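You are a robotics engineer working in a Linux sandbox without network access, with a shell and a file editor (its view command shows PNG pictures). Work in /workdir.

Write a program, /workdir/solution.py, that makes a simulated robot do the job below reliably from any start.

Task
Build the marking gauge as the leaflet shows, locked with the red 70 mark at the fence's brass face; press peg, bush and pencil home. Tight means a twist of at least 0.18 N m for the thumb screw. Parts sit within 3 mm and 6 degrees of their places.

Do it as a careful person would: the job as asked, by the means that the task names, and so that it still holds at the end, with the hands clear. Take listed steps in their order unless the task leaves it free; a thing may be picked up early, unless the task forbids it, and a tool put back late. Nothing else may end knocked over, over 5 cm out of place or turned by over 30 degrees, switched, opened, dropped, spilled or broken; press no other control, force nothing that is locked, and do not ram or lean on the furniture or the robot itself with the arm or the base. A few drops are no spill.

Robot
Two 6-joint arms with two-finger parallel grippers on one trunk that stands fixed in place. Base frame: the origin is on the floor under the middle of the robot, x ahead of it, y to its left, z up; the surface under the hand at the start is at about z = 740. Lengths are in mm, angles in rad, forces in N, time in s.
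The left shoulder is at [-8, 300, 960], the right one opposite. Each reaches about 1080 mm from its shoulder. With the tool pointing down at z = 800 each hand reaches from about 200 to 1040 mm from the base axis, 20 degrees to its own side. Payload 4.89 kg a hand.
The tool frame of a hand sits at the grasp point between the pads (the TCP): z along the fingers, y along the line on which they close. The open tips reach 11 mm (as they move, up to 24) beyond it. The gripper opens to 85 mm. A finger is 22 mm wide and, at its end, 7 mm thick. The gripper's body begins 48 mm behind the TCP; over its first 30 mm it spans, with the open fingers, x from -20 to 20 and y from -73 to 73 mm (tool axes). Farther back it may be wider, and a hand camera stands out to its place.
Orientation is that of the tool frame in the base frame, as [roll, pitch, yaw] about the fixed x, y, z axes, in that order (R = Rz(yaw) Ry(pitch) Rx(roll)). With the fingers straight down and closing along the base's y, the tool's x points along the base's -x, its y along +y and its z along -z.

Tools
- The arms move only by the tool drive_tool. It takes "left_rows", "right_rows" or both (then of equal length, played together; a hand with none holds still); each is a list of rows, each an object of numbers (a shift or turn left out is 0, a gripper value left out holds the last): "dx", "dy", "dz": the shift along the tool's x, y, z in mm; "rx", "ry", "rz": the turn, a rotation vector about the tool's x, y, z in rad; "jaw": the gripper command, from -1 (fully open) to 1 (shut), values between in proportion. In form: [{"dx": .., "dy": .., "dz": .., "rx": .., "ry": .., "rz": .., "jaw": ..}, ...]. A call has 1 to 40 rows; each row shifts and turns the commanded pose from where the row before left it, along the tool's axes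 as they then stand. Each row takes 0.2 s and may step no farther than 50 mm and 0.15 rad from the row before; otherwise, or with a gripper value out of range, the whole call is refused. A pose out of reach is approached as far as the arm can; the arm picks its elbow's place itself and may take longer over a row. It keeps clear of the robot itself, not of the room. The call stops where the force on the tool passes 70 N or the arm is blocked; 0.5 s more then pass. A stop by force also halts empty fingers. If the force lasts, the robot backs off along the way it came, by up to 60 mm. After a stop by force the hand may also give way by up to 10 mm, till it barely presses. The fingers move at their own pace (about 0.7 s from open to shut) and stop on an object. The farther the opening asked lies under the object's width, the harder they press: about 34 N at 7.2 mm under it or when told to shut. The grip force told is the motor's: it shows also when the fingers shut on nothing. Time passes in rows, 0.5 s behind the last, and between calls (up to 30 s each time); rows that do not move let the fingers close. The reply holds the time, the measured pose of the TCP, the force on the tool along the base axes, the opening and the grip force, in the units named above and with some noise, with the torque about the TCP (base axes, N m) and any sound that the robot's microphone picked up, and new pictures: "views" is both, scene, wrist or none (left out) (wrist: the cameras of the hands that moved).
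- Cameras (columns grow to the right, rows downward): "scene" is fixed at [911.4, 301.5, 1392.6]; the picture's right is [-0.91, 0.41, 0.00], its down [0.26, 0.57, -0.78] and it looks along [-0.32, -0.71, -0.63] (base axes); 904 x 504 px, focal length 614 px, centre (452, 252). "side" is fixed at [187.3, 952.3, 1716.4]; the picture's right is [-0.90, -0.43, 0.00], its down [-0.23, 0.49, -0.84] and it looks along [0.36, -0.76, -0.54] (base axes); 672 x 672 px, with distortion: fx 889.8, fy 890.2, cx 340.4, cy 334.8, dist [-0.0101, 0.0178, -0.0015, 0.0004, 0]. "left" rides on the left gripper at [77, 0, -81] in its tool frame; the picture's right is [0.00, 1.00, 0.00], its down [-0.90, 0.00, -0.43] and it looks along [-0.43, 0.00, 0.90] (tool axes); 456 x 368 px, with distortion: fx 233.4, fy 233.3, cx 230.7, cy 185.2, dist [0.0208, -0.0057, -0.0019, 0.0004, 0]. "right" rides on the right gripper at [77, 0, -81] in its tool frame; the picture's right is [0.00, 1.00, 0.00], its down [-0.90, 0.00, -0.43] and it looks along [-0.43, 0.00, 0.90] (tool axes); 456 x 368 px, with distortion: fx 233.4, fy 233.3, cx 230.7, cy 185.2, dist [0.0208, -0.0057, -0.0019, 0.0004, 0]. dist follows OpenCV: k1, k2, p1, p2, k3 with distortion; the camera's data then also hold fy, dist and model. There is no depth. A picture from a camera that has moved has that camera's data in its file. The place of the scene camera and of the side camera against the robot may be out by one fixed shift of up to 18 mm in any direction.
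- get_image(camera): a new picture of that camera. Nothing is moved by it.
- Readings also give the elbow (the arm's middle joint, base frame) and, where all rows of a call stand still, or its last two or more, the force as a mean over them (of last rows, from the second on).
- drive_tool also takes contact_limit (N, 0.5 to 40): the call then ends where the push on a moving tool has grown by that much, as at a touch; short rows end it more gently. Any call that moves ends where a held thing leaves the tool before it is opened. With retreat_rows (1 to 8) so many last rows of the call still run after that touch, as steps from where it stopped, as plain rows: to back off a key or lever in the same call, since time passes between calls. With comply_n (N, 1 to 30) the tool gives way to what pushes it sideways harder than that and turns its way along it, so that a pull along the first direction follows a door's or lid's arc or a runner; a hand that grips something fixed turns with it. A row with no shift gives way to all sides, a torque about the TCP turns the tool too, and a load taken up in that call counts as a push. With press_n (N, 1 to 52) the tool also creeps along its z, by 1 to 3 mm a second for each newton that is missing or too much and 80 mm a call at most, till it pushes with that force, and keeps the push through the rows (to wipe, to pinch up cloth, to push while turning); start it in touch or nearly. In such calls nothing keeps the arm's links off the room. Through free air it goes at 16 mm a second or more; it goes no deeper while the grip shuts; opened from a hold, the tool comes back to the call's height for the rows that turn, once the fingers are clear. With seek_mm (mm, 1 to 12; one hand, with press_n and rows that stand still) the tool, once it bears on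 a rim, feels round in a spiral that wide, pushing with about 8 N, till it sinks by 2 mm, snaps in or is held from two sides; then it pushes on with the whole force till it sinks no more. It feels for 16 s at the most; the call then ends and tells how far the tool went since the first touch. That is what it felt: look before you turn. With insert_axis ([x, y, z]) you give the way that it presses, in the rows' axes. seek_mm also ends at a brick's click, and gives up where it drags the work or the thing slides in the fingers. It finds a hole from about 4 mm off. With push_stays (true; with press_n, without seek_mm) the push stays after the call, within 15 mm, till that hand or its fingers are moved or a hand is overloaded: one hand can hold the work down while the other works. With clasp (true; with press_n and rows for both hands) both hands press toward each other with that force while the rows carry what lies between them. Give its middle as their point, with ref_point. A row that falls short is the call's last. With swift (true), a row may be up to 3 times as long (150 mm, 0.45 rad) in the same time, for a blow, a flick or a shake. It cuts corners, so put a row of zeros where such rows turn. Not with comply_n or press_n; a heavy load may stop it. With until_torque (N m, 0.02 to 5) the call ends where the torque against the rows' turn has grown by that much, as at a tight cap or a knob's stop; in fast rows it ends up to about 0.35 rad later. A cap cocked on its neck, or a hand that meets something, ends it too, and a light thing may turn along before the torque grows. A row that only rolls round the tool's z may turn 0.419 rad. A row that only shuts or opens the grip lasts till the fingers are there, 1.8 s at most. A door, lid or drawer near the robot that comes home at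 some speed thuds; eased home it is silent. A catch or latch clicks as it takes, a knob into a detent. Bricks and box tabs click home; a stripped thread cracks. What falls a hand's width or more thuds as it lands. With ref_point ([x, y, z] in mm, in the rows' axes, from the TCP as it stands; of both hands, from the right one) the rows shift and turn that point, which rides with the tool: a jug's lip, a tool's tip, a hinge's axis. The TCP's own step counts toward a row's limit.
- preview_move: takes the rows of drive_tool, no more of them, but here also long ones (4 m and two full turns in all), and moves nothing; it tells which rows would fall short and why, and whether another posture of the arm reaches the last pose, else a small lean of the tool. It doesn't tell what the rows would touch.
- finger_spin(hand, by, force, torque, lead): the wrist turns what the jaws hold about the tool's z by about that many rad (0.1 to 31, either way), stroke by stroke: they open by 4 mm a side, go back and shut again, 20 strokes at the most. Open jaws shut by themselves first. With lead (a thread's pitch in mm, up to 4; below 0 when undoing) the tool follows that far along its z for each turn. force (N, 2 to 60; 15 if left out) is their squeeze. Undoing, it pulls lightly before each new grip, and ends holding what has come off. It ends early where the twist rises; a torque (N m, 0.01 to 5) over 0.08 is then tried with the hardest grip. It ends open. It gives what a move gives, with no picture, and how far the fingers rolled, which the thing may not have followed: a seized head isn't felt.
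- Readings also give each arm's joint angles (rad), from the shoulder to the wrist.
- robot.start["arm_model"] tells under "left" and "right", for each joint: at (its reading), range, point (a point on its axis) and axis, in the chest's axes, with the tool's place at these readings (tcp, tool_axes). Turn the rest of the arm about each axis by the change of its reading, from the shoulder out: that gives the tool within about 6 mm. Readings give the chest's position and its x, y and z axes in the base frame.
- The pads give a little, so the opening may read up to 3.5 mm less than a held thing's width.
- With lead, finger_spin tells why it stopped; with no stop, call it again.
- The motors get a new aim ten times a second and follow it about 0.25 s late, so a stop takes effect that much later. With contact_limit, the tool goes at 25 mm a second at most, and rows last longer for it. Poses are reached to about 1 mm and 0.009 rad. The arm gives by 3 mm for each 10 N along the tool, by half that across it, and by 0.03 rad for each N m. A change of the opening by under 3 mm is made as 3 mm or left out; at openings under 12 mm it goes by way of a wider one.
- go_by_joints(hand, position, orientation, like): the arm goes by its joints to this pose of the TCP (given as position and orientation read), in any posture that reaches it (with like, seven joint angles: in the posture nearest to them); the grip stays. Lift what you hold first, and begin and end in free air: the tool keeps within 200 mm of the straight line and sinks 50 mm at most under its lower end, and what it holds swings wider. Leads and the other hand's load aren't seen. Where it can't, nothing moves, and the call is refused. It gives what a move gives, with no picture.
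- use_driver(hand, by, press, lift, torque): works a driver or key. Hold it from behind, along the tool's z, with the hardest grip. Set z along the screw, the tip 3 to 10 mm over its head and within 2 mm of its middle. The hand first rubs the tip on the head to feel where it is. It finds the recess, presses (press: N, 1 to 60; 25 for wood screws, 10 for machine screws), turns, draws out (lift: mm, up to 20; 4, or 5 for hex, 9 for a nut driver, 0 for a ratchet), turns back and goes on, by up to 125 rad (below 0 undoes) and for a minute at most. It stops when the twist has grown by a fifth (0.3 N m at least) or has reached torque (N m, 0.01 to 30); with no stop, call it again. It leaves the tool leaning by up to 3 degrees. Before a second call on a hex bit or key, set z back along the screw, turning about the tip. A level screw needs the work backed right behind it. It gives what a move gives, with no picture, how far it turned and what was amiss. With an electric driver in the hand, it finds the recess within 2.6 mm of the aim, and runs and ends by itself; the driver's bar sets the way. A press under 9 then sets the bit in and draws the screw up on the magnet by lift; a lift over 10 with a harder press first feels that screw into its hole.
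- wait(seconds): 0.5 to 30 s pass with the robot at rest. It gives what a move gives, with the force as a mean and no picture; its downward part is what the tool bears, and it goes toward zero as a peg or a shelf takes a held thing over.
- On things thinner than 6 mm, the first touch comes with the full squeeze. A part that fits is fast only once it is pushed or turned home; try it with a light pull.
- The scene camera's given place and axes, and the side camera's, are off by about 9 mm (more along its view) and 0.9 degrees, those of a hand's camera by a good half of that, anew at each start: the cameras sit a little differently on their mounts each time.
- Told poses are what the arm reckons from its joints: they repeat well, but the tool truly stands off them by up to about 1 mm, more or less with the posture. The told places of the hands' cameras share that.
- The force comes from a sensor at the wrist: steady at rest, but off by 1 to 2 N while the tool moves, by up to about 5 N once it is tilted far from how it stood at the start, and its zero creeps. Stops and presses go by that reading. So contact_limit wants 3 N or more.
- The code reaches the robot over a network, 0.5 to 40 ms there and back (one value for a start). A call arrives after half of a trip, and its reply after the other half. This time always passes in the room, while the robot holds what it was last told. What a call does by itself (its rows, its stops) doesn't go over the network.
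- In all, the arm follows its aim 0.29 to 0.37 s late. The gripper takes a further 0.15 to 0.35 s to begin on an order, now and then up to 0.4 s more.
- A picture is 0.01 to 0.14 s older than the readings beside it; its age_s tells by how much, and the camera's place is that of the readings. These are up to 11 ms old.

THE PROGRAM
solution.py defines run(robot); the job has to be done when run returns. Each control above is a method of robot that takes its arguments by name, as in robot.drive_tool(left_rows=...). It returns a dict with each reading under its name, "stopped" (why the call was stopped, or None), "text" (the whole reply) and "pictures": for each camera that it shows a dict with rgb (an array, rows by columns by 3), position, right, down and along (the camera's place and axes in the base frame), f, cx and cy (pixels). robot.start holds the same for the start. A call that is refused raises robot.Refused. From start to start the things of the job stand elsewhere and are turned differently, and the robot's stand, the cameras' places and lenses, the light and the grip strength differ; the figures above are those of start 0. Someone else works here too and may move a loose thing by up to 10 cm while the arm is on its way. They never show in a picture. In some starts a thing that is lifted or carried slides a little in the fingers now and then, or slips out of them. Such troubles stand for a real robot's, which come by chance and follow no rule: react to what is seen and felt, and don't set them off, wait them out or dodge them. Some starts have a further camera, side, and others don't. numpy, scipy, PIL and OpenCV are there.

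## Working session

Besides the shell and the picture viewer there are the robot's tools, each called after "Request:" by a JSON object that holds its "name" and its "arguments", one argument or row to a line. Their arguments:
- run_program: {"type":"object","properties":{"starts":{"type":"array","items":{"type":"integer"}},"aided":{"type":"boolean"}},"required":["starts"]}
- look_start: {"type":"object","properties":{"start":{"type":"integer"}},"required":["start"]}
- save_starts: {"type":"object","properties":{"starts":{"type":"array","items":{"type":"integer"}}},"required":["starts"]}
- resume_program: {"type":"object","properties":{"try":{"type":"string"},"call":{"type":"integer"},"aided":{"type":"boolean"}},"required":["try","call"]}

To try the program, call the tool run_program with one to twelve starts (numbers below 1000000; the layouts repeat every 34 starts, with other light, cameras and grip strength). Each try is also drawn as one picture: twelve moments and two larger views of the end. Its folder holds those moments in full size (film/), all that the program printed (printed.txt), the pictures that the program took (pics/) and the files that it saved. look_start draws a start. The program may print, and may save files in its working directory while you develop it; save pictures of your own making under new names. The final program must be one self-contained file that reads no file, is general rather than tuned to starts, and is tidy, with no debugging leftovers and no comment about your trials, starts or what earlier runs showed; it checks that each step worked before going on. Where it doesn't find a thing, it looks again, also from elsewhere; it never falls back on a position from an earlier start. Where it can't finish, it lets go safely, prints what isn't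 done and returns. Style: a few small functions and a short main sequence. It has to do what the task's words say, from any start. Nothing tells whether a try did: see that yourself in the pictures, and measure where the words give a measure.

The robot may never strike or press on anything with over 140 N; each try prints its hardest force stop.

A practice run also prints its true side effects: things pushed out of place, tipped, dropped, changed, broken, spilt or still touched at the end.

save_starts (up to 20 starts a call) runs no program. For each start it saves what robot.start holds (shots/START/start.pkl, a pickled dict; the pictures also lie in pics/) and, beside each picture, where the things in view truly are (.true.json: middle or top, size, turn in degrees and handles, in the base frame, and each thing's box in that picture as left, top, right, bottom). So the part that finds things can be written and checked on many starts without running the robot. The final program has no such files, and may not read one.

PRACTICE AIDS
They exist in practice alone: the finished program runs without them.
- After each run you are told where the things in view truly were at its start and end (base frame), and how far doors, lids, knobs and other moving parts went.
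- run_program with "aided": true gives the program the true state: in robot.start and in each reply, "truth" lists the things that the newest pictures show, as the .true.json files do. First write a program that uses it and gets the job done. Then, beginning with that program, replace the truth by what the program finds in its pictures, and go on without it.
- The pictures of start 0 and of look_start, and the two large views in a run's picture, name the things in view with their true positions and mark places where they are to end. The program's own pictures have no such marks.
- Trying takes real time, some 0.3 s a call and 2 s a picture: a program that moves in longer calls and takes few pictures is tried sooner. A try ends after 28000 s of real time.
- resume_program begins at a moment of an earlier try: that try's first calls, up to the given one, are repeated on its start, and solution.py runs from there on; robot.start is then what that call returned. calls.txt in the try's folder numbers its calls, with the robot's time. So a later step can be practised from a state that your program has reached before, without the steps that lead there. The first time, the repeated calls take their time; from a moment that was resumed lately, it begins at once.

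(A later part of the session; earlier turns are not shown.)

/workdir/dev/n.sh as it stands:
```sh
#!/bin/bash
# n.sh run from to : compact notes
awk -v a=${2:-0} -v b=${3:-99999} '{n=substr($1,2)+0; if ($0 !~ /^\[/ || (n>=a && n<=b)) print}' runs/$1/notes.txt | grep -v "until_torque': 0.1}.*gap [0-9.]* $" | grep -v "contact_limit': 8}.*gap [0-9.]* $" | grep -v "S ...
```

```bash
cd /workdir; cat src/e_handling.py
```

```text
# ---------------------------------------------------------------- taking and putting

OPEN = 14    # how much wider than a part the fingers open
HOVER = 60   # how far a hand stays back to look


def back(tool, by=HOVER):
    return tool @ frame(-Z * by)


def closings(shape, pose, axis):
    """The lines along which the fingers can close on a part; without an axis, the radial ones."""
    if axis is None and abs(pose[2, 2]) > .9:
        return rod(1, [0]) @ pose[:3, :3].T
    if axis is None:
        return np.outer((1, -1), unit(np.cross(Z, pose[:3, 2])))
    slants = (0, .15, -.15, .3, -.3) if shape.round else (0,)
    return [unit(pose[:3, :3] @ axis + Z * slant) * sign for sign in (1, -1) for slant in slants]


def grasps(shape, pose, grips):
    """Ways to hold a part: a cost, the tool's pose and the width."""
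    shifts = [*itertools.product([0], (0, 3, 5, 7, 9)), *itertools.product((6, -6), (5, 7.5)), (8, 10), (-8, 10)]
    for rank, (point, axis, width) in enumerate(grips):
        ways = [(pitch ** 2 / 150 + abs(across) + short,
                 frame(turn=Y * pitch * DEG) @ frame((across, 0, 13 - tip(width) - short)))
                for pitch in np.arange(-60, 61, 7.5) for across, short in shifts]
        for closing in closings(shape, pose, axis):
            along = unit(closing * closing[2] - Z)
            upright = frame(carry(pose, point), np.array([np.cross(closing, along), closing, along]).T)
            for cost, way in ways if abs(closing[2]) < .4 else ():
                tool = upright @ way
                yield cost + rank * 12 + 40 * abs(closing[2]) + 25 * max(-tool[2, 0], 0), tool, width


def graspable(bench, name, tool, width):
    """Whether the right hand can come in to this pose, close on the part and lift it."""
    arm, wide = bench.right, min(width + OPEN, 85)
    return (all(bench.room(arm, shifted(tool, Z * up), width, {}, (name,)) > 0 for up in (0, 25, 50))
            and all(bench.room(arm, back(tool, by), wide, {}) > by / 15 for by in (0, 15, 35, HOVER)))


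def puttable(bench, name, goal, tool, width):
    """Whether the right hand can bring the part down to the goal, let go of it and leave."""
    wide = min(width + OPEN, 85)
    stages = [(tool, width, 0), (tool, wide, 0), (shifted(tool, Z * 45), width, 6),
              (back(tool, 25), wide, 0), (back(tool), wide, 4)]
    return all(bench.room(bench.right, pose, gap, {}, (name,)) > spare for pose, gap, spare in stages)


def best_goal(bench, name, goals, hold, width, spin=0):
    """The goal to which the part is best brought with this hold."""
    ends = np.array(goals) @ hold
    fitting = np.flatnonzero((ends[:, 2, 2] < -.45) & (np.abs(ends[:, 2, 1]) < (.4 if SHAPES[name].round else 1)))
    for i in sorted(fitting, key=lambda i: abs(bench.right.spin(ends[i]) - spin / 3) + i / 100)[:30]:
        if puttable(bench, name, goals[i], ends[i], width):
            return goals[i]


def choose(bench, name, goals, grips=None):
    """The best hold (the tool's pose in the part's frame) with which the part gets to a goal, its
    width and that goal."""
    pose, options = bench.parts[name], []
    for cost, tool, width in grasps(SHAPES[name], pose, grips or SHAPES[name].grips) if goals else ():
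        ends = np.array(goals) @ inv(pose) @ tool
        lean = np.arccos(np.clip(-ends[:, 2, 2].min(), -1, 1)) / DEG
        if lean < 63:
            misses = sum(tool[:3, 2] @ along > .97 for along in bench.tried)
            options.append((cost + lean ** 2 / 150 + misses // 2 * 40, tool, width))
    for _, tool, width in sorted(options, key=lambda option: option[0]):
        hold = inv(pose) @ tool
        if graspable(bench, name, tool, width):
            goal = best_goal(bench, name, goals, hold, width, bench.right.spin(tool))
            if goal is not None:
                return hold, width, goal


def all_round(pose):
    """A round part's pose at any turn about its own axis."""
    return [pose @ frame(turn=Z * turn * 15 * DEG) for turn in range(24)]


def vacant(bench, name, pose, margin):
    skin = carry(pose, SHAPES[name].skin)
    return bench.space(np.c_[skin, [margin] * len(skin)], (name, 'bench')) > 0


def free_places(bench, name, suits=lambda: True, stance=None):
    """Resting poses in the open, of which suits() holds when the part is there."""
    x, now, found = bench.parts['holder'][0, 3], bench.parts[name], []
    stance = SHAPES[name].seeds[0][3][0] if stance is None else stance
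    for dx, y, yaw in box((-160, -110, -200), (-300, -250, -350, -200, -400), (135, 225, 90, 270, 45, 315)):
        pose = bench.parts[name] = resting(name, frame((x + dx, y, 0), Z * yaw * DEG) @ stance, bench.top)
        if len(found) < 8 and vacant(bench, name, pose, 40) and suits():
            found.append(pose)
    bench.parts[name] = now
    return [turn for pose in found for turn in (all_round(pose) if SHAPES[name].round else [pose])]


def spot(bench, arm, name, reach=0):
    """Looks at a part from where the hand is, and tells whether it is about where it was thought to be,
    or within reach of that along its x axis."""
    shape, covers, old, view = SHAPES[name], bench.covers(name), bench.pose(name), arm.look()
    poses = [fit(shape, old @ frame(X * x), [view], NEARBY, reaches=(8, 6, 4, 3, 2, 2), covers=covers)
             for x in range(-reach, reach + 1, 8)]
    pose = max(poses, key=lambda pose: likeness(shape, pose, [view], covers))
    score, moved = likeness(shape, pose, [view], covers), (pose - old)[:3, 3]
    note('spot', arm.side, name, desc(name, pose), round(float(score), 2), 'moved', moved); truth(name)
    if score < max(.5 - .05 * len(bench.tried), .3) or np.linalg.norm(moved) > 8 + reach:
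        return False
    if name in bench.mounted:
        bench.parts['beam'] = shifted(bench.parts['beam'], moved)
    else:
        bench.parts[name] = pose
    if not bench.mounted and rightness(name, pose, [view]) < -.1:
        bench.parts[name] = reverse(name, pose)
        raise Trouble(f'the {name} stands the other way round')
    return True


def lose(bench, name, how):
    bench.mounted.pop(name, None)
    bench.lost.add(name)
    return Trouble(f'the {name} is not {how}')


def close_on(arm, tool, width, rough=False):
    """Comes in along the tool's axis and grips; tells whether the fingers found that width."""
    arm.move(back(tool, 25))
    arm.settle(back(tool, 25))
    if not arm.feel(tool, 8, 5):
        arm.settle(tool)
        arm.grip(0)
        note('gripped', arm.side, arm.gap, 'of', width, arm.force)
        if abs(arm.gap + 1 - width) < 4 or rough and arm.gap > 3:
            return True
        arm.grip(width + OPEN)
    arm.move(back(arm.aim))


def take(bench, arm, name, hold, width, rough=False):
    note('take', name, 'hold', hold[:3, 3], 'width', width, 'along', (bench.parts[name] @ hold)[:3, 2] * 10)
    bench.tried.append((bench.parts[name] @ hold)[:3, 2])
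    arm.grip(width + OPEN)
    bench.go(arm, back(bench.parts[name] @ hold))
    if not spot(bench, arm, name):
        raise lose(bench, name, 'where it was')
    tool = bench.parts[name] @ hold
    if not close_on(arm, tool, width, rough):
        raise lose(bench, name, 'in the fingers')
    bench.tried.clear()
    off = inv(tool) @ arm.pose   # the fingers centre and square the part; the rest of this stays
    arm.load = {name: inv(hold @ frame(off[:3, 3] * (1, 0, 1), rotvec(off) * Y))}


def pick_up(bench, name, hold, width, goal, rough=False):
    take(bench, bench.right, name, hold, width, rough)
    bench.right.move(shifted(bench.right.aim, Z * (45 if name in ('peg', 'pencil') else 18)), step=15)
    return goal


def bring_out(bench, name, places):
    """Moves a part into the open. A small one that no true grip gets at is taken from any side, and
    turns in the fingers."""
    shape, pose = SHAPES[name], bench.parts[name]
    rough = [(shape.seeds[0][1], closing @ pose[:3, :3], width) for width in (20, 36) for closing in rod(1, [0])[:12:2]]
    if chosen := choose(bench, name, places):
        put(bench, bench.right, pick_up(bench, name, *chosen))
    elif shape.round and (chosen := choose(bench, name, places, rough)):
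        put(bench, bench.right, pick_up(bench, name, *chosen, rough=True))
        bench.recover(name)


def make_room(bench, name):
    """The left hand slides the gauge away from a part that may have rolled against it or under it."""
    gauge = bench.parts['beam']
    apart = (gauge - bench.parts.get(name, bench.parts['holder']))[0, 3]
    by = X * 50 * np.sign(apart)
    if (name in bench.lost or abs(apart) < 120) and abs((shifted(gauge, by) - bench.workplace())[0, 3]) < 115:
        bench.left.move(shifted(bench.left.aim, by), step=8)
        bench.left.ease()
        bench.parts['beam'] = shifted(gauge, by)


def fetch(bench, name, goals, grips=None):
    """Picks a part up so that it can be brought to one of the goals, which is handed back."""
    def direct():
        return choose(bench, name, goals, grips)

    if name not in bench.lost:
        if not direct():
            bring_out(bench, name, free_places(bench, name, direct))
        if chosen := direct():
            return pick_up(bench, name, *chosen)
    if bench.mounted:
        make_room(bench, name)
    raise lose(bench, name, 'found where it can be gripped')


def let_go(bench, arm):
    bench.parts.update({name: arm.pose @ pose for name, pose in arm.load.items()})
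    arm.load = {}
    arm.grip(arm.gap + OPEN)
    arm.move(back(arm.aim), step=20)


def put(bench, arm, goal):
    """Sets the held part down on the bench."""
    (name, held), = arm.load.items()
    tool = goal @ inv(held)
    bench.go(arm, shifted(tool, Z * 18))
    arm.feel(shifted(tool, Z * -6), 4, 2)
    let_go(bench, arm)
    bench.parts[name] = goal


def tidy(bench):
    """After a mishap: empties the hands, and looks for what is lost."""
    for arm in (bench.left, bench.right):
        for name, held in arm.load.items():
            pose = bench.pose(name)
            if arm.gap < 3:
                let_go(bench, arm)
            elif SHAPES[name].round:
                arm.move(shifted(arm.aim, Z * 40), step=15)
                goal = best_goal(bench, name, free_places(bench, name, stance=frame(turn=Y * 60 * DEG)), inv(held), arm.gap)
                if goal is None:
                    raise Trouble(f'no place for the {name} is free')
                put(bench, arm, goal)
            else:
                arm.feel(shifted(arm.aim, (resting(name, pose, bench.top - 6) - pose)[:3, 3]), 4, 2)
                let_go(bench, arm)
            bench.parts[name] = resting(name, bench.parts[name], bench.top)
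            bench.lost.add(name)
    if bench.lost and not bench.mounted:
        bench.park(bench.left)
    for name in sorted(bench.lost):
        bench.recover(name)
```

```bash
cd /workdir; cat src/f_job.py; cat dev/final.py; cat dev/build.sh; cat dev/ed.py
```

```text
# ---------------------------------------------------------------- the job

FENCE_HOLD = down((0, 0, 9.5))                     # the right hand from above, its camera behind
BEAM_HOLD = down((94.5, 0, 14.5), 0, -52.5 * DEG)  # the left hand at an end, its camera along the scale
STROKE = (-2.9, .7)                                # the right wrist's turns that clear the left hand
PITCH, TIGHT = 1.25, .27                           # the screw's thread (mm) and twist (N m)
# Above its seat: where a part's tip meets its hole, and where the part is let go of. Then its grips.
ENTRIES = {'screw': (19.3, 7, [((0, 0, 8), None, 26)]), 'peg': (16, 5, SHAPES['peg'].grips[:1]),
           'bush': (18, 7, [((0, 0, 11), None, 21)]), 'pencil': (41, 13, SHAPES['pencil'].grips)}


def roll_beam(bench):
    """Rolls the beam towards its scale by one face: lets go of it while it leans too far to fall back."""
    roll = np.arctan2(*bench.parts['beam'][2, 1:3])
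    places = free_places(bench, 'beam', stance=frame(turn=X * (roll - np.sign(roll) * 60 * DEG)))
    bring_out(bench, 'beam', [shifted(place, Z * 16) for place in places])


def lay_out(bench):
    """Stands the fence at the workplace, and lays the beam before it."""
    work = bench.workplace()
    goals = {'fence': work, 'beam': work @ frame((140, 0, BEAM_TOP - FENCE_TOP))}
    if bench.lost & set(goals):
        raise Trouble('the fence or the beam is not found')
    if bench.parts['beam'][2, 2] < .7:
        roll_beam(bench)
        raise lose(bench, 'beam', 'known to lie with its scale up')
    near_edge = {name: carry(pose, SHAPES[name].points).min(0) - work[:3, 3] for name, pose in bench.parts.items()}
    for name in {'screw', 'bush'} - bench.lost:
        if near_edge[name][0] < 70 or near_edge[name][2] + FENCE_TOP > 8:
            bring_out(bench, name, free_places(bench, name))
    for name in ('fence', 'beam') if near_edge['fence'][0] < 70 else ('beam', 'fence'):
        corners = SHAPES[name].points
        if np.abs(carry(bench.parts[name], corners) - carry(goals[name], corners)).max() > 8:
            if not vacant(bench, name, goals[name], 6):
                bring_out(bench, name, free_places(bench, name))
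                raise Trouble(f'the place for the {name} was taken')
            put(bench, bench.right, fetch(bench, name, [goals[name]]))


def read_mark(bench):
    return mark_error(bench.left.look(), bench.left.pose @ inv(BEAM_HOLD))


def set_mark(bench):
    """While the right hand holds the fence, slides the beam so that the mark just shows at the face."""
    left, off = bench.left, read_mark(bench)
    if abs(off) > .8:
        left.move(shifted(left.aim, (left.pose @ inv(BEAM_HOLD))[:3, 0] * off * .8), step=3)


def probe(arm, tool, way, depth, across, offsets):
    """From a pose of the tool 8 mm before a hole, pushes the held part straight in by this depth.
    Where it meets the rim, it draws back and tries beside. Hands back the pose that it went in from."""
    (name, held), = arm.load.items()
    end = carry(held, X * -100 if name == 'beam' else np.zeros(3))
    other = arm.other.pose
    for offset in sorted(offsets, key=np.linalg.norm):
        start = shifted(tool, across * offset[0] + np.cross(way, across) * offset[1])
        arm.move(start, step=10)
        arm.settle(start, end)
        blocked = arm.feel(shifted(start, way * (8 + depth)), 9, 2)
        if blocked and name in ('peg', 'bush'):   # close fits, in a gauge that no longer gives
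            note('peck failed', offset, (arm.pose - start)[:3, 3] @ way - 8)
            arm.seek(way)
        if not blocked or (arm.pose - start)[:3, 3] @ way > 8 + depth - 1:
            return start
        note('peck failed', offset, (arm.pose - start)[:3, 3] @ way - 8); truth(name, 'fence', 'beam')
        arm.move(start, step=10)
        arm.other.settle(other, within=1)
    arm.move(shifted(tool, way * -15))
    raise Trouble(f'the {name} does not go into its hole')


def pass_beam(bench):
    """The right hand holds the fence, and the left hand pushes the beam through it."""
    def before(distance):
        return slot @ frame(X * (100 + FACE + distance)) @ inv(left.load['beam'])

    left, right = bench.left, bench.right
    lay_out(bench)
    take(bench, right, 'fence', FENCE_HOLD, 65)
    take(bench, left, 'beam', BEAM_HOLD, 22)
    slot = shifted(bench.pose('fence'), Z * (left.top - right.top))
    left.move(before(25), before(8), step=10)
    view, beam = left.look(), bench.pose('beam')
    seen = fit(SHAPES['fence'], slot, [view], (2, 2, .02, .02, .02, .1), covers=[(SHAPES['beam'], beam)])
    seen_beam = fit(SHAPES['beam'], beam, [view], (1, 1, .02, .02, .02, 1), reaches=(4, 3, 2, 2))
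    note('slot', slot[:3, 3], 'seen', seen[:3, 3], 'end', carry(beam, X * -100), 'seen', carry(seen_beam, X * -100)); truth('fence', 'beam')
    slot = shifted(slot, (seen - slot)[:3, 3] - carry(seen_beam - beam, X * -100))
    start = probe(left, before(8), -slot[:3, 0], 9, Z, itertools.product((0, 1.6, -1.6, 3.2, -3.2), (0, 1.7, -1.7)))
    if left.feel(shifted(start, slot[:3, 0] * -(8 + 100 + MARK)), 20, 5):
        left.move(shifted(start, slot[:3, 0] * 15), step=10)
        raise Trouble('the beam sticks in the fence')
    set_mark(bench)
    note('inserted', left.force, right.force); truth('fence', 'beam')
    let_go(bench, right)
    bench.parts['beam'] = bench.parts['fence'] @ inv(frame(SEATS['fence']))
    left.load, bench.mounted = {}, {'fence': 0}
    left.ease()


def insert(bench, name):
    """Sets a round part into its hole in the gauge and lets go of it."""
    arm, (mouth, stop, grips) = bench.right, ENTRIES[name]
    goal = fetch(bench, name, all_round(bench.seat(name, stop)), grips)
    tool = shifted(goal, Z * (mouth + 8 - stop)) @ inv(arm.load[name])
    bench.go(arm, shifted(tool, Z * 12))
    arm.move(tool, step=10); bench.left.look(); arm.look(); note('over hole', desc(name, bench.pose(name)), 'beam', desc('beam', bench.pose('beam'))); truth(name, 'beam', 'fence')
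    offsets = itertools.product((0, 1.9, -1.9, 3.8, -3.8), (0, 2, -2))
    probe(arm, tool, -Z, mouth - stop, unit(np.cross(Z, tool[:3, 1])), offsets)
    let_go(bench, arm)
    bench.mounted[name] = LOOSE.get(name, 0)


def over(bench, name, height, spin=-1.2):
    """The upright tool with its fingertips this high over the top of a mounted part."""
    tool = down(carry(bench.pose(name), Z * (SHAPES[name].points[:, 2].max() + height + tip(15))))
    return tool @ frame(turn=Z * (spin - bench.right.spin(tool)))


def grip_head(bench, name, spin=-1.2):
    arm, width = bench.right, SHAPES[name].grips[0][2]
    arm.grip(width + OPEN)
    bench.go(arm, back(over(bench, name, -10, spin), 45))
    seen = spot(bench, arm, name)
    if not close_on(arm, over(bench, name, -10, spin), width):
        raise Trouble(f'the {name} is not in the fingers') if seen else lose(bench, name, 'in its hole')


def run_down(bench):
    """Turns the screw with a light grip till it bears on the beam. The turning draws the fence to
    the hand's axis, so the mark is set anew at each stroke."""
    arm, stroke = bench.right, STROKE[1] - STROKE[0]
    for _ in range(12):
        arm.grip(22)
        set_mark(bench)
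        arm.move(shifted(arm.aim, Z * -PITCH * stroke / (2 * np.pi)))
        seated = arm.twist(stroke, until_torque=.1)
        arm.grip(34)
        arm.twist((np.mean(STROKE) if seated else STROKE[0]) - arm.spin(arm.aim))
        if seated:
            return


def slacken(arm):
    """Undoes the screw till the beam slides freely."""
    for end in (STROKE[1], STROKE[1], STROKE[0]):
        turn = STROKE[0] - arm.spin(arm.aim)
        arm.grip(0)
        arm.twist(turn)
        arm.grip(34)
        arm.move(shifted(arm.aim, Z * -PITCH * turn / (2 * np.pi)))
        arm.twist(end - STROKE[0])


def tighten(arm):
    """Turns the screw with the hardest grip till it is tight, and tells the twist that it took."""
    arm.grip(0)
    arm.drive([{}] * 4)
    zero = arm.torque[2]
    arm.twist(STROKE[1] + .3 - arm.spin(arm.aim), .05, until_torque=.12)
    for _ in range(10):
        arm.drive([{}] * 4)
        note('twist', arm.torque[2] - zero, arm.spin(arm.pose) * 10)
        if arm.torque[2] - zero > TIGHT:
            break
        arm.twist(.05)
    return arm.torque[2] - zero


def lock(bench):
    """Screws the thumb screw in, and tightens it with the mark at the brass face."""
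    left, arm = bench.left, bench.right
    bench.go(arm, down(bench.seat('screw', 95)[:3, 3]))
    spot(bench, arm, 'fence', 48)
    if 'screw' not in bench.mounted:
        insert(bench, 'screw')
    grip_head(bench, 'screw', STROKE[0])
    bench.mounted['screw'] = 0
    try:
        strayed = (BEAM_HOLD @ inv(left.pose) @ bench.parts['beam'])[0, 3]
        if abs(strayed) > 5:
            left.move(shifted(left.aim, bench.parts['beam'][:3, 0] * strayed), step=5)
        for _ in range(3):
            run_down(bench)
            twist, off = tighten(arm), read_mark(bench)
            note('locked', twist * 100, 'off', off); truth('fence', 'beam', 'screw')
            if twist < .22:
                raise lose(bench, 'screw', 'tight')
            if abs(off) < 1.4:
                return
            slacken(arm)
        raise Trouble('the mark does not stay at the brass face')
    finally:
        let_go(bench, arm)


def is_fast(bench, name):
    """Tries a part with a light pull."""
    arm = bench.right
    grip_head(bench, name)
    start = arm.aim
    held = arm.feel(shifted(start, Z * 8), 5, 1)
    if not held:
        arm.feel(start, 8, 1)
    let_go(bench, arm)
    return held


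def press_in(bench, name):
    """Puts a part into its hole and presses it with the shut fingers till it snaps home."""
    left, arm = bench.left, bench.right
    if name not in bench.mounted:
        bench.go(arm, down(bench.seat(name, 95)[:3, 3]))
        spot(bench, arm, 'beam')
        insert(bench, name)
    arm.grip(0)
    bench.go(arm, over(bench, name, 25))
    arm.settle(over(bench, name, 25))
    arm.snapped, level = False, left.pose
    touched = arm.feel(over(bench, name, -6), 4, 2)
    height = (arm.pose - over(bench, name, 0))[2, 3]
    note('touch', height)
    for force in (30, 36, 42) if touched and height < 10 else ():
        arm.drive([{}] * 12, press_n=force)
        if arm.snapped:
            break
    truth(name, 'beam')
    arm.follow(arm.line(arm.aim, shifted(arm.aim, Z * 60), 12))
    arm.aim = arm.pose
    left.settle(level)
    left.ease()
    if not touched:
        raise lose(bench, name, 'in its hole')
    if height >= 10:
        bench.parts[name] = bench.seat(name, bench.mounted.pop(name) + height)
        raise Trouble(f'the {name} is cocked in its hole')
    if not arm.snapped and not is_fast(bench, name):
        raise Trouble(f'the {name} is not pressed home')


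def turn_gauge(bench):
    """Turns the gauge by its screw, in the tightening sense, so that the left hand gets the peg's end."""
    def clear():
        return np.linalg.norm((bench.parts['bush'] - bench.parts['beam'])[:2, 3]) > 125

    left, right = bench.left, bench.right
    if 'bush' not in bench.lost and not clear():
        bring_out(bench, 'bush', free_places(bench, 'bush', clear))
    grip_head(bench, 'screw', STROKE[0] + .2)
    if bench.parts['beam'][1, 0] > 0:
        let_go(bench, left)
        right.twist(np.pi, .2)
        bench.parts['beam'] = bench.parts['beam'] @ HALF_TURN
    try:
        left.grip(22 + OPEN)
        spot(bench, left, 'beam')
        beam = shifted(bench.parts['beam'], Z * (left.top - right.top))
        if not close_on(left, beam @ HALF_TURN @ BEAM_HOLD, 22):
            raise Trouble('the left hand did not get hold of the gauge')
    finally:
        let_go(bench, right)


STEPS = [('finding the parts', Bench.explore), ('beam through the fence', pass_beam),
         ('thumb screw tight at the mark', lock), ('peg', lambda bench: press_in(bench, 'peg')),
         ('turning the gauge', turn_gauge), ('bush', lambda bench: press_in(bench, 'bush')),
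         ('pencil', lambda bench: press_in(bench, 'pencil'))]


def attempt(bench, *actions, times=14):
    """Does the actions, and after a mishap all of them anew; tells whether they got done."""
    for _ in range(times):
        try:
            for action in actions:
                action(bench)
            return True
        except (Trouble, bench.robot.Refused) as trouble:
            note('TROUBLE', trouble)
            print(f'Mishap: {trouble}.')


def leave(bench, arm):
    """Lets go and takes the hand away."""
    let_go(bench, arm)
    arm.move(shifted(arm.aim, Z * 60))


def run(robot):
    bench = Bench(robot)
    for number, (_, step) in enumerate(STEPS):
        note('STEP', _)
        if not attempt(bench, tidy, step):
            print('Not done:', '; '.join(words for words, _ in STEPS[number:]))
            attempt(bench, tidy, times=1)
            break
        save_state(bench, f'step{number}')
    for arm in (bench.right, bench.left):
        attempt(bench, functools.partial(leave, arm=arm), times=2)
import glob,re,ast
out=[]
for l in ''.join(open(f).read() for f in sorted(glob.glob('/workdir/src/*.py'))).split('\n'):
    s=l.strip()
    if s.startswith(('note(','truth(','save_state(')) or "note('over hole'" in s: continue
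    out.append(l)
t='\n'.join(out); ast.parse(t)
assert not re.search(r'\b(note|truth|desc|save_state)\(',t)
open('/workdir/solution.py','w').write(t)
for i,l in enumerate(out):
    if len(l)>120: print(i+1,len(l),l.strip())
print(len(out),'lines')
#!/bin/bash
# usage: build.sh [extra main file]   (with hooks)
cd /workdir; cat src/*.py $1 dev/hooks.py > solution.py; python3 -c "import ast;ast.parse(open('solution.py').read())"
def sub(path, old, new):
    s=open(path).read(); assert s.count(old)==1, (path, s.count(old), old); open(path,'w').write(s.replace(old,new))
def between(path, a, b, new):
    s=open(path).read(); i=s.index(a); j=s.index(b,i) if b else len(s); open(path,'w').write(s[:i]+new+s[j:])
A,B,C,D,E,F=['/workdir/src/'+n for n in 'a_geometry.py b_vision.py c_arm.py d_bench.py e_handling.py f_job.py'.split()]
```

```bash
cd /workdir; python3 dev/final.py; W=190 dev/n.sh 043_start140 | grep -v "^\[[0-9]*\] \(right\|left\)\|get_image" | head -120
```

```text
1078 124 goal = best_goal(bench, name, free_places(bench, name, stance=frame(turn=Y * 60 * DEG)), inv(held), arm.gap)
1381 lines
[0] STEP finding the parts
[57] found fence [ 696.6 -151.5 768.6] yaw 99.4 tilt 0 [0.82]
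[57] TRUE fence [697, -151, 768] 100 0
[57] found beam [ 628.6 -421. 750.1] yaw -29.8 tilt 0 [0.98]
[57] TRUE beam [630, -421, 749] -30 0
[57] found screw [ 746.4 -243.1 753.6] yaw -27.1 tilt 90 [0.93, 0, 0.09, 0]
[57] TRUE screw [747, -243, 753] -28 90
[57] found bush [ 844.2 -250.4 750.4] yaw -81.4 tilt 80.4 [0.81, 0.42, 0.2, 0]
[57] TRUE bush [844, -250, 750] -80 80
[57] STEP tumble
[57] TUMBLE 1
[57] take fence hold [-6. 0. 14.6] width 65 along [-1.3 7.8 -6.1]
[60] spot right fence [ 696.3 -151. 768.6] yaw 99.6 tilt 0 0.65 moved [-0.3 0.4 -0. ]
[60] TRUE fence [697, -151, 768] 100 0
[67] gripped right 66 of 65 [0.5 2.4 0.1]
[72] take beam hold [ 0. -0. 17.9] width 22 along [ -0. -0. -10.]
[75] spot right beam [ 629.4 -421.5 750.1] yaw -29.7 tilt 0 0.95 moved [ 0.8 -0.5 -0. ]
[75] TRUE beam [630, -421, 749] -30 0
[86] gripped right 22 of 22 [ 0. -0.5 -0.8]
[100] found beam [ 591.4 -209.5 750.1] yaw 42.5 tilt 0 [0.98]
[100] TRUE beam [592, -209, 749] 43 0
[108] found fence [ 625.1 -302.3 755.6] yaw -18.1 tilt 90 [0.57]
[108] TRUE fence [625, -301, 755] -45 90
[126] found fence [ 625.1 -302.3 755.6] yaw -18.1 tilt 90 [0.57]
[126] TRUE fence [625, -301, 755] -45 90
[144] found fence [803.2 184. 755.6] yaw 164 tilt 90 [0.53]
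[144] TRUE fence [625, -301, 755] -45 90
[144] STEP beam through the fence
[153] found fence [ 625.2 -302. 755.6] yaw -50.8 tilt 90 [0.56]
[153] TRUE fence [625, -301, 755] -45 90
[171] found fence [ 625.2 -302. 755.6] yaw -50.8 tilt 90 [0.56]
[171] TRUE fence [625, -301, 755] -45 90
[189] found fence [803. 183.8 755.6] yaw 156.5 tilt 90 [0.53]
[189] TRUE fence [625, -301, 755] -45 90
[189] TROUBLE the fence or the beam is not found
[198] found fence [ 624.9 -301.5 755.6] yaw -18.3 tilt 90 [0.57]
[198] TRUE fence [625, -301, 755] -45 90
[216] found fence [ 624.9 -301.5 755.6] yaw -18.3 tilt 90 [0.57]
[216] TRUE fence [625, -301, 755] -45 90
[234] found fence [802.9 183.9 755.6] yaw 157.2 tilt 90 [0.54]
[234] TRUE fence [625, -301, 755] -45 90
[234] TROUBLE the fence or the beam is not found
[243] found fence [ 625.5 -302.3 755.6] yaw -56.5 tilt 90 [0.59]
[243] TRUE fence [625, -301, 755] -45 90
[261] found fence [ 625.5 -302.3 755.6] yaw -56.5 tilt 90 [0.59]
[261] TRUE fence [625, -301, 755] -45 90
[279] found fence [804. 184. 755.6] yaw 127.2 tilt 90 [0.46]
[279] TRUE fence [625, -301, 755] -45 90
[279] TROUBLE the fence or the beam is not found
[288] found fence [ 625.6 -302.5 755.6] yaw -32.2 tilt 90 [0.58]
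[288] TRUE fence [625, -301, 755] -45 90
[306] found fence [ 625.6 -302.5 755.6] yaw -32.2 tilt 90 [0.58]
[306] TRUE fence [625, -301, 755] -45 90
[324] found fence [803.2 184. 755.6] yaw 160.4 tilt 90 [0.58]
[324] TRUE fence [625, -301, 755] -45 90
[324] take beam hold [-0. 0. 17.9] width 22 along [ 0. -0. -10.]
[327] spot right beam [ 592.1 -208.9 750.1] yaw 42.6 tilt 0 0.94 moved [ 0.6 0.7 -0. ]
[327] TRUE beam [592, -209, 749] 43 0
[338] gripped right 22 of 22 [-1. 0.4 -1.1]
[343] TROUBLE the fence is not found where it can be gripped
[346] found fence [849.2 158.1 755.6] yaw 163.5 tilt 90 [0.48]
[346] TRUE fence [625, -301, 755] -45 90
[364] found fence [ 624.9 -301.4 755.6] yaw -165.8 tilt 90 [0.78]
[364] TRUE fence [625, -301, 755] -45 90
[364] take fence hold [-6. 0. 14.6] width 65 along [ 4.3 -4.3 -7.9]
[367] spot right fence [ 624.6 -300.4 755.6] yaw -164.9 tilt 90 0.77 moved [-0.4 0.9 -0. ]
[367] TRUE fence [625, -301, 755] -45 90
[374] gripped right 66 of 65 [-1.7 0.9 -1. ]
[379] take fence hold [0. 0. 9.5] width 65 along [ 0. 0. -10.]
[382] spot right fence [ 452.5 -230.7 768.6] yaw 88.6 tilt 0 0.8 moved [-1.3 -0.7 -0. ]
[382] TRUE fence [453, -230, 768] 90 0
[387] gripped right 66.4 of 65 [-0.8 0. -0.2]
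[387] take beam hold [94.5 0. 14.5] width 22 along [-0. -7.9 -6.1]
[390] spot left beam [452.4 -90.1 750.1] yaw 90.1 tilt 0 0.95 moved [-1.3 -0.1 -0. ]
[390] TRUE beam [453, -90, 749] 90 0
[398] gripped left 22 of 22 [-0.4 0.5 -0.5]
[400] slot [ 452.8 -230.6 768. ] seen [ 452.2 -229.1 768. ] end [ 452.6 -207.6 768.2] seen [ 452.7 -208. 768.2]
[400] TRUE fence [453, -230, 768] 90 0
[400] TRUE beam [456, -108, 768] 89 0
[405] inserted [ 0.9 1.3 -0.5] [-2.9 -0.3 -0.2]
[405] TRUE fence [453, -230, 768] 90 0
[405] TRUE beam [452, -229, 768] 89 0
[415] real 517.87
```

```bash
cd /workdir; cat dev/hooks.py; cat dev/v.py; cat dev/b1.py; cat dev/s1.py; cat dev/q1.py
```

```text
# ---- development hooks
import pickle as _pk, sys as _sys, time as _time, traceback as _tb
_LOG=dict(views=[],notes=[]); _out=None; _TRUTH={}
def note(*a):
    np.set_printoptions(precision=1,suppress=True,linewidth=200)
    print(f'[{_W.n} t{_W.clock:.0f}]',*a,file=_out); _out.flush()
def desc(name,T):
    if T is None: return 'None'
    s=SHAPES[name]; mid=(s.points.min(0)+s.points.max(0))/2 if name!='holder' else np.zeros(3)
    yaw=heading(-T[:3,2]) if s.round else heading(T[:3,0])
    return f'{np.round(carry(T,mid),1)} yaw {yaw/DEG:.1f} tilt {angle(T[:3,2],Z)/DEG:.1f}'
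class _W:
    n=0; clock=0; last=None
    def __init__(s,r): s._r=r; s.start=r.start; s.Refused=r.Refused
    def __getattr__(s,k):
        def f(**kw):
            r=getattr(s._r,k)(**kw); _W.n+=1
            if 'clock' in r: _W.clock=r['clock']; _W.last=r
            if 'truth' in r: _TRUTH.update({t['name']:t for t in (r['truth']['things'] if isinstance(r['truth'],dict) else r['truth'])})
            known=('clock','left_','right_','chest','left joints','right joints','taken')
            extra=[l for l in r['text'].split('\n') if l.strip() and not l.startswith(known)]
            opts={a:(np.round(b,2).tolist() if isinstance(b,list) else b) for a,b in kw.items() if not a.endswith('rows') and a!='camera'}
            if extra or (opts and k!='get_image'):
                h='left' if 'left_rows' in kw or kw.get('hand')=='left' else 'right'
                note('   ',k,h,opts,r.get(h+'_position'),'F',r.get(h+'_force'),'M',r.get(h+'_wrist_torque'),'gap',r.get(h+'_finger_gap'),' | '.join(extra).replace('the force on the tool changed by as much as was asked; the commanded pose now lies on the row\'s line, as far along as the tool got','TOUCH')[:900])
            return r
        return f
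_look=Arm.look
def _looked(self):
    init=View.__init__
    def spy(v,picture,tcp,mount,wood=None,hands=()):
        _LOG['views'].append(dict(n=_W.n,side=self.side,picture=picture,tcp=tcp,mount=mount,wood=wood,hands=np.array(hands,np.float32),top=self.top,tool=self.pose,gap=self.gap,truth=dict(_TRUTH))); v.n=_W.n
        init(v,picture,tcp,mount,wood,hands)
    View.__init__=spy
    try: return _look(self)
    finally: View.__init__=init
Arm.look=_looked
_run=run
def run(robot):
    global _out
    _out=open('notes.txt','w'); t=_time.time()
    try: _run(_W(robot))
    except Exception:
        note(_tb.format_exc()); print('CRASH',_tb.format_exc()[-300:])
    finally:
        note('real',_time.time()-t); _pk.dump(_LOG,open('log.pkl','wb'))
def save_state(bench,name):
    st=dict(parts=bench.parts,planes=bench.planes,clutter=bench.clutter,top=bench.top,extra={k:v for k,v in vars(bench).items() if k not in ('robot','left','right')},arms={a.side:{k:v for k,v in vars(a).items() if k not in ('robot','other')} for a in (bench.left,bench.right)})
    _pk.dump(st,open(name+'.state','wb')); note('STATE',name,'saved at call',_W.n)
def load_state(robot,path):
    st=_pk.load(open(path,'rb')); full=_pk.load(open('/workdir/shots/0/start.pkl','rb'))
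    keep=robot.start; robot.start=full; bench=Bench(robot); robot.start=keep
    vars(bench).update(st['extra'])
    for a in (bench.left,bench.right): vars(a).update(st['arms'][a.side])
    return bench
def truth(*names):
    for n in names:
        t=_TRUTH.get(dict(fence='gauge fence',beam='gauge beam',screw='thumb screw',bush='pencil bush',peg='stop peg',pencil='pencil stub')[n])
        if t: note('   TRUE',n,t['centre'],t['yaw'],t['tilt'],{k:v for k,v in t.items() if k not in ('name','centre','yaw','tilt','size','box')})
__name__='x'
exec(open('/workdir/dev/s1.py').read())
a=sys.argv[2:]
mask='mask' in a; sc=2 if 'big' in a else 1
ns=[int(x) for x in a if x.lstrip('-').isdigit()]
if not ns: print([(e['n'],e['side'][0]) for e in pickle.load(open('runs/'+sys.argv[1]+'/log.pkl','rb'))['views']]); sys.exit()
ims=[]
for v in loadviews('runs/'+sys.argv[1],ns=ns):
    rgb=v.rgb.copy()
    if mask: rgb[v.free<.5,0]=160
    im=Image.fromarray(rgb).resize((456*sc,368*sc),Image.BICUBIC); ImageDraw.Draw(im).text((4,4),f"{v.e['n']} {v.e['side']}",fill=(255,0,0)); ims.append(im)
if ims: sheet(ims,min(len(ims)*460*sc,1840 if sc==2 else 1380))
# runs the search on the regression set: b1.py names [first|later]
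__name__='x'
exec(open('/workdir/dev/fake.py').read())
import os
if os.environ.get('PATCH'): exec(open(os.environ['PATCH']).read())
def views_of(key):
    out=[]
    for e in pickle.load(open(f'/workdir/bench/{key}.pkl','rb')):
        v=View(e['picture'],e['tcp'],e['mount'],e['wood'],e['hands']); v.rgb=e['picture']['rgb']; v.e=e; out.append(v)
    return out
IDX=pickle.load(open('/workdir/bench/index','rb'))
def main(names,sel):
  for name in names:
    res=[]; t0=time.time()
    for e in IDX:
        t=e['truth']
        if e['name']!=name or e['count']>9 or (sel and sel!=('first' if e['first'] else 'later')): continue
        if t['centre'][2]>{'fence':770}.get(name,762) or (name in('fence','beam') and t['tilt']>10): continue
        V=views_of(e['key']); b=fake(e['start']%34); top=V[0].e['top']
        if not nearest(V,np.array(t['centre'],float),1): continue
        p,s=search(name,V,top,functools.partial(b.trust,name))
        sh=SHAPES[name]; mid=(sh.points.min(0)+sh.points.max(0))/2
        err=np.linalg.norm(carry(p,mid)-t['centre']) if p is not None else 999
        tilt=abs(angle(p[:3,2],Z)/DEG-t['tilt']) if p is not None else 999
        res.append((s,err,tilt))
        if s<.7 or err>2.6 or tilt>30: print('  ',e['key'],name,round(float(s),2),'err',round(err,1),desc(name,p),'true',t['centre'],t['yaw'],t['tilt'],flush=True)
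    r=np.array(res); print(name,len(r),'good',((r[:,0]>.7)&(r[:,1]<2.6)&(r[:,2]<30)).sum(),'median',np.median(r,0).round(2).tolist(),f'{(time.time()-t0)/len(r):.1f}s')
if sys.argv[0].endswith('b1.py'): main(sys.argv[1].split(','),sys.argv[2] if len(sys.argv)>2 else None)
exec(open('/workdir/dev/common.py').read())
def loadviews(d,lo=0,hi=10**9,ns=None):
    L=pickle.load(open(d+'/log.pkl','rb'))['views']
    out=[]
    if ns: L=[L[n] if n<0 else min(L,key=lambda e:abs(e['n']-n)) for n in ns]
    for e in L:
        if not lo<=e['n']<=hi: continue
        v=View(e['picture'],e['tcp'],e['mount'],e['wood'],e['hands']); v.rgb=e['picture']['rgb']; v.e=e
        out.append(v)
    return out
def mosaic(views,top,xs,ys,f,step=2):
    grid=level_grid(xs,ys,top,step); vals=[];ws=[]
    for v in views:
        px=v.project(grid); fr=sample(v.free,px)>.9
        ray=grid-v.pose[:3,3]; w=fr*(np.abs(ray[...,2])/np.linalg.norm(ray,axis=-1))**12
        vals.append(sample(f(v),px)); ws.append(w)
    vals=np.array(vals,float); ws=np.array(ws); 
    b=ws.argmax(0); i,j=np.indices(b.shape)
    return vals[b,i,j]*( (ws.max(0)>0) if vals.ndim==3 else (ws.max(0)>0)[...,None])
if __name__=='__main__':
    ims=[]
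    for st in (0,3,8,21,26,29):
        V=loadviews(f'runs/006_start{st}'); top=V[-1].e['top']; peg=truth0(st)['peg']['centre']
        m=mosaic(V[8:],top,(peg[0]-450,peg[0]+300),(peg[1]-250,peg[1]+700),lambda v:v.rgb)
        ims.append(Image.fromarray(m[::-1,::-1].astype(np.uint8)))
    sheet(ims,1450)
# planner debugging on a saved state
__name__='x'
exec(open('/workdir/dev/fake.py').read())
def load(path):
    r=R(); r.start=pickle.load(open('/workdir/shots/0/start.pkl','rb')); st=pickle.load(open(path,'rb')); b=Bench(r)
    vars(b).update(st['extra'])
    for a in (b.left,b.right): vars(a).update(st['arms'][a.side])
    return b
```

```bash
cd /workdir; python3 dev/v.py 043_start140; python3 dev/v.py 043_start140 102 104 106 108 346 367
```

```text
[(4, 'r'), (6, 'r'), (8, 'r'), (10, 'r'), (12, 'r'), (14, 'r'), (16, 'r'), (18, 'r'), (20, 'r'), (22, 'r'), (24, 'r'), (26, 'r'), (28, 'r'), (30, 'r'), (32, 'r'), (34, 'r'), (36, 'r'), (38, 'r'), (42, 'l'), (44, 'l'), (46, 'l'), (48, 'l'), (50, 'l'), (52, 'l'), (54, 'l'), (56, 'l'), (60, 'r'), (75, 'r'), (94, 'r'), (96, 'r'), (98, 'r'), (100, 'r'), (102, 'r'), (104, 'r'), (106, 'r'), (108, 'r'), (110, 'r'), (112, 'r'), (114, 'r'), (116, 'r'), (118, 'r'), (120, 'r'), (122, 'r'), (124, 'r'), (126, 'r'), (128, 'r'), (130, 'r'), (132, 'r'), (134, 'r'), (136, 'r'), (138, 'r'), (140, 'r'), (142, 'r'), (144, 'r'), (147, 'r'), (149, 'r'), (151, 'r'), (153, 'r'), (155, 'r'), (157, 'r'), (159, 'r'), (161, 'r'), (163, 'r'), (165, 'r'), (167, 'r'), (169, 'r'), (171, 'r'), (173, 'r'), (175, 'r'), (177, 'r'), (179, 'r'), (181, 'r'), (183, 'r'), (185, 'r'), (187, 'r'), (189, 'r'), (192, 'r'), (194, 'r'), (196, 'r'), (198, 'r'), (200, 'r'), (202, 'r'), (204, 'r'), (206, 'r'), (208, 'r'), (210, 'r'), (212, 'r'), (214, 'r'), (216, 'r'),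 (218, 'r'), (220, 'r'), (222, 'r'), (224, 'r'), (226, 'r'), (228, 'r'), (230, 'r'), (232, 'r'), (234, 'r'), (237, 'r'), (239, 'r'), (241, 'r'), (243, 'r'), (245, 'r'), (247, 'r'), (249, 'r'), (251, 'r'), (253, 'r'), (255, 'r'), (257, 'r'), (259, 'r'), (261, 'r'), (263, 'r'), (265, 'r'), (267, 'r'), (269, 'r'), (271, 'r'), (273, 'r'), (275, 'r'), (277, 'r'), (279, 'r'), (282, 'r'), (284, 'r'), (286, 'r'), (288, 'r'), (290, 'r'), (292, 'r'), (294, 'r'), (296, 'r'), (298, 'r'), (300, 'r'), (302, 'r'), (304, 'r'), (306, 'r'), (308, 'r'), (310, 'r'), (312, 'r'), (314, 'r'), (316, 'r'), (318, 'r'), (320, 'r'), (322, 'r'), (324, 'r'), (327, 'r'), (346, 'r'), (348, 'r'), (350, 'r'), (352, 'r'), (354, 'r'), (356, 'r'), (358, 'r'), (360, 'r'), (362, 'r'), (364, 'r'), (367, 'r'), (382, 'r'), (390, 'l'), (400, 'l'), (404, 'l')]
```

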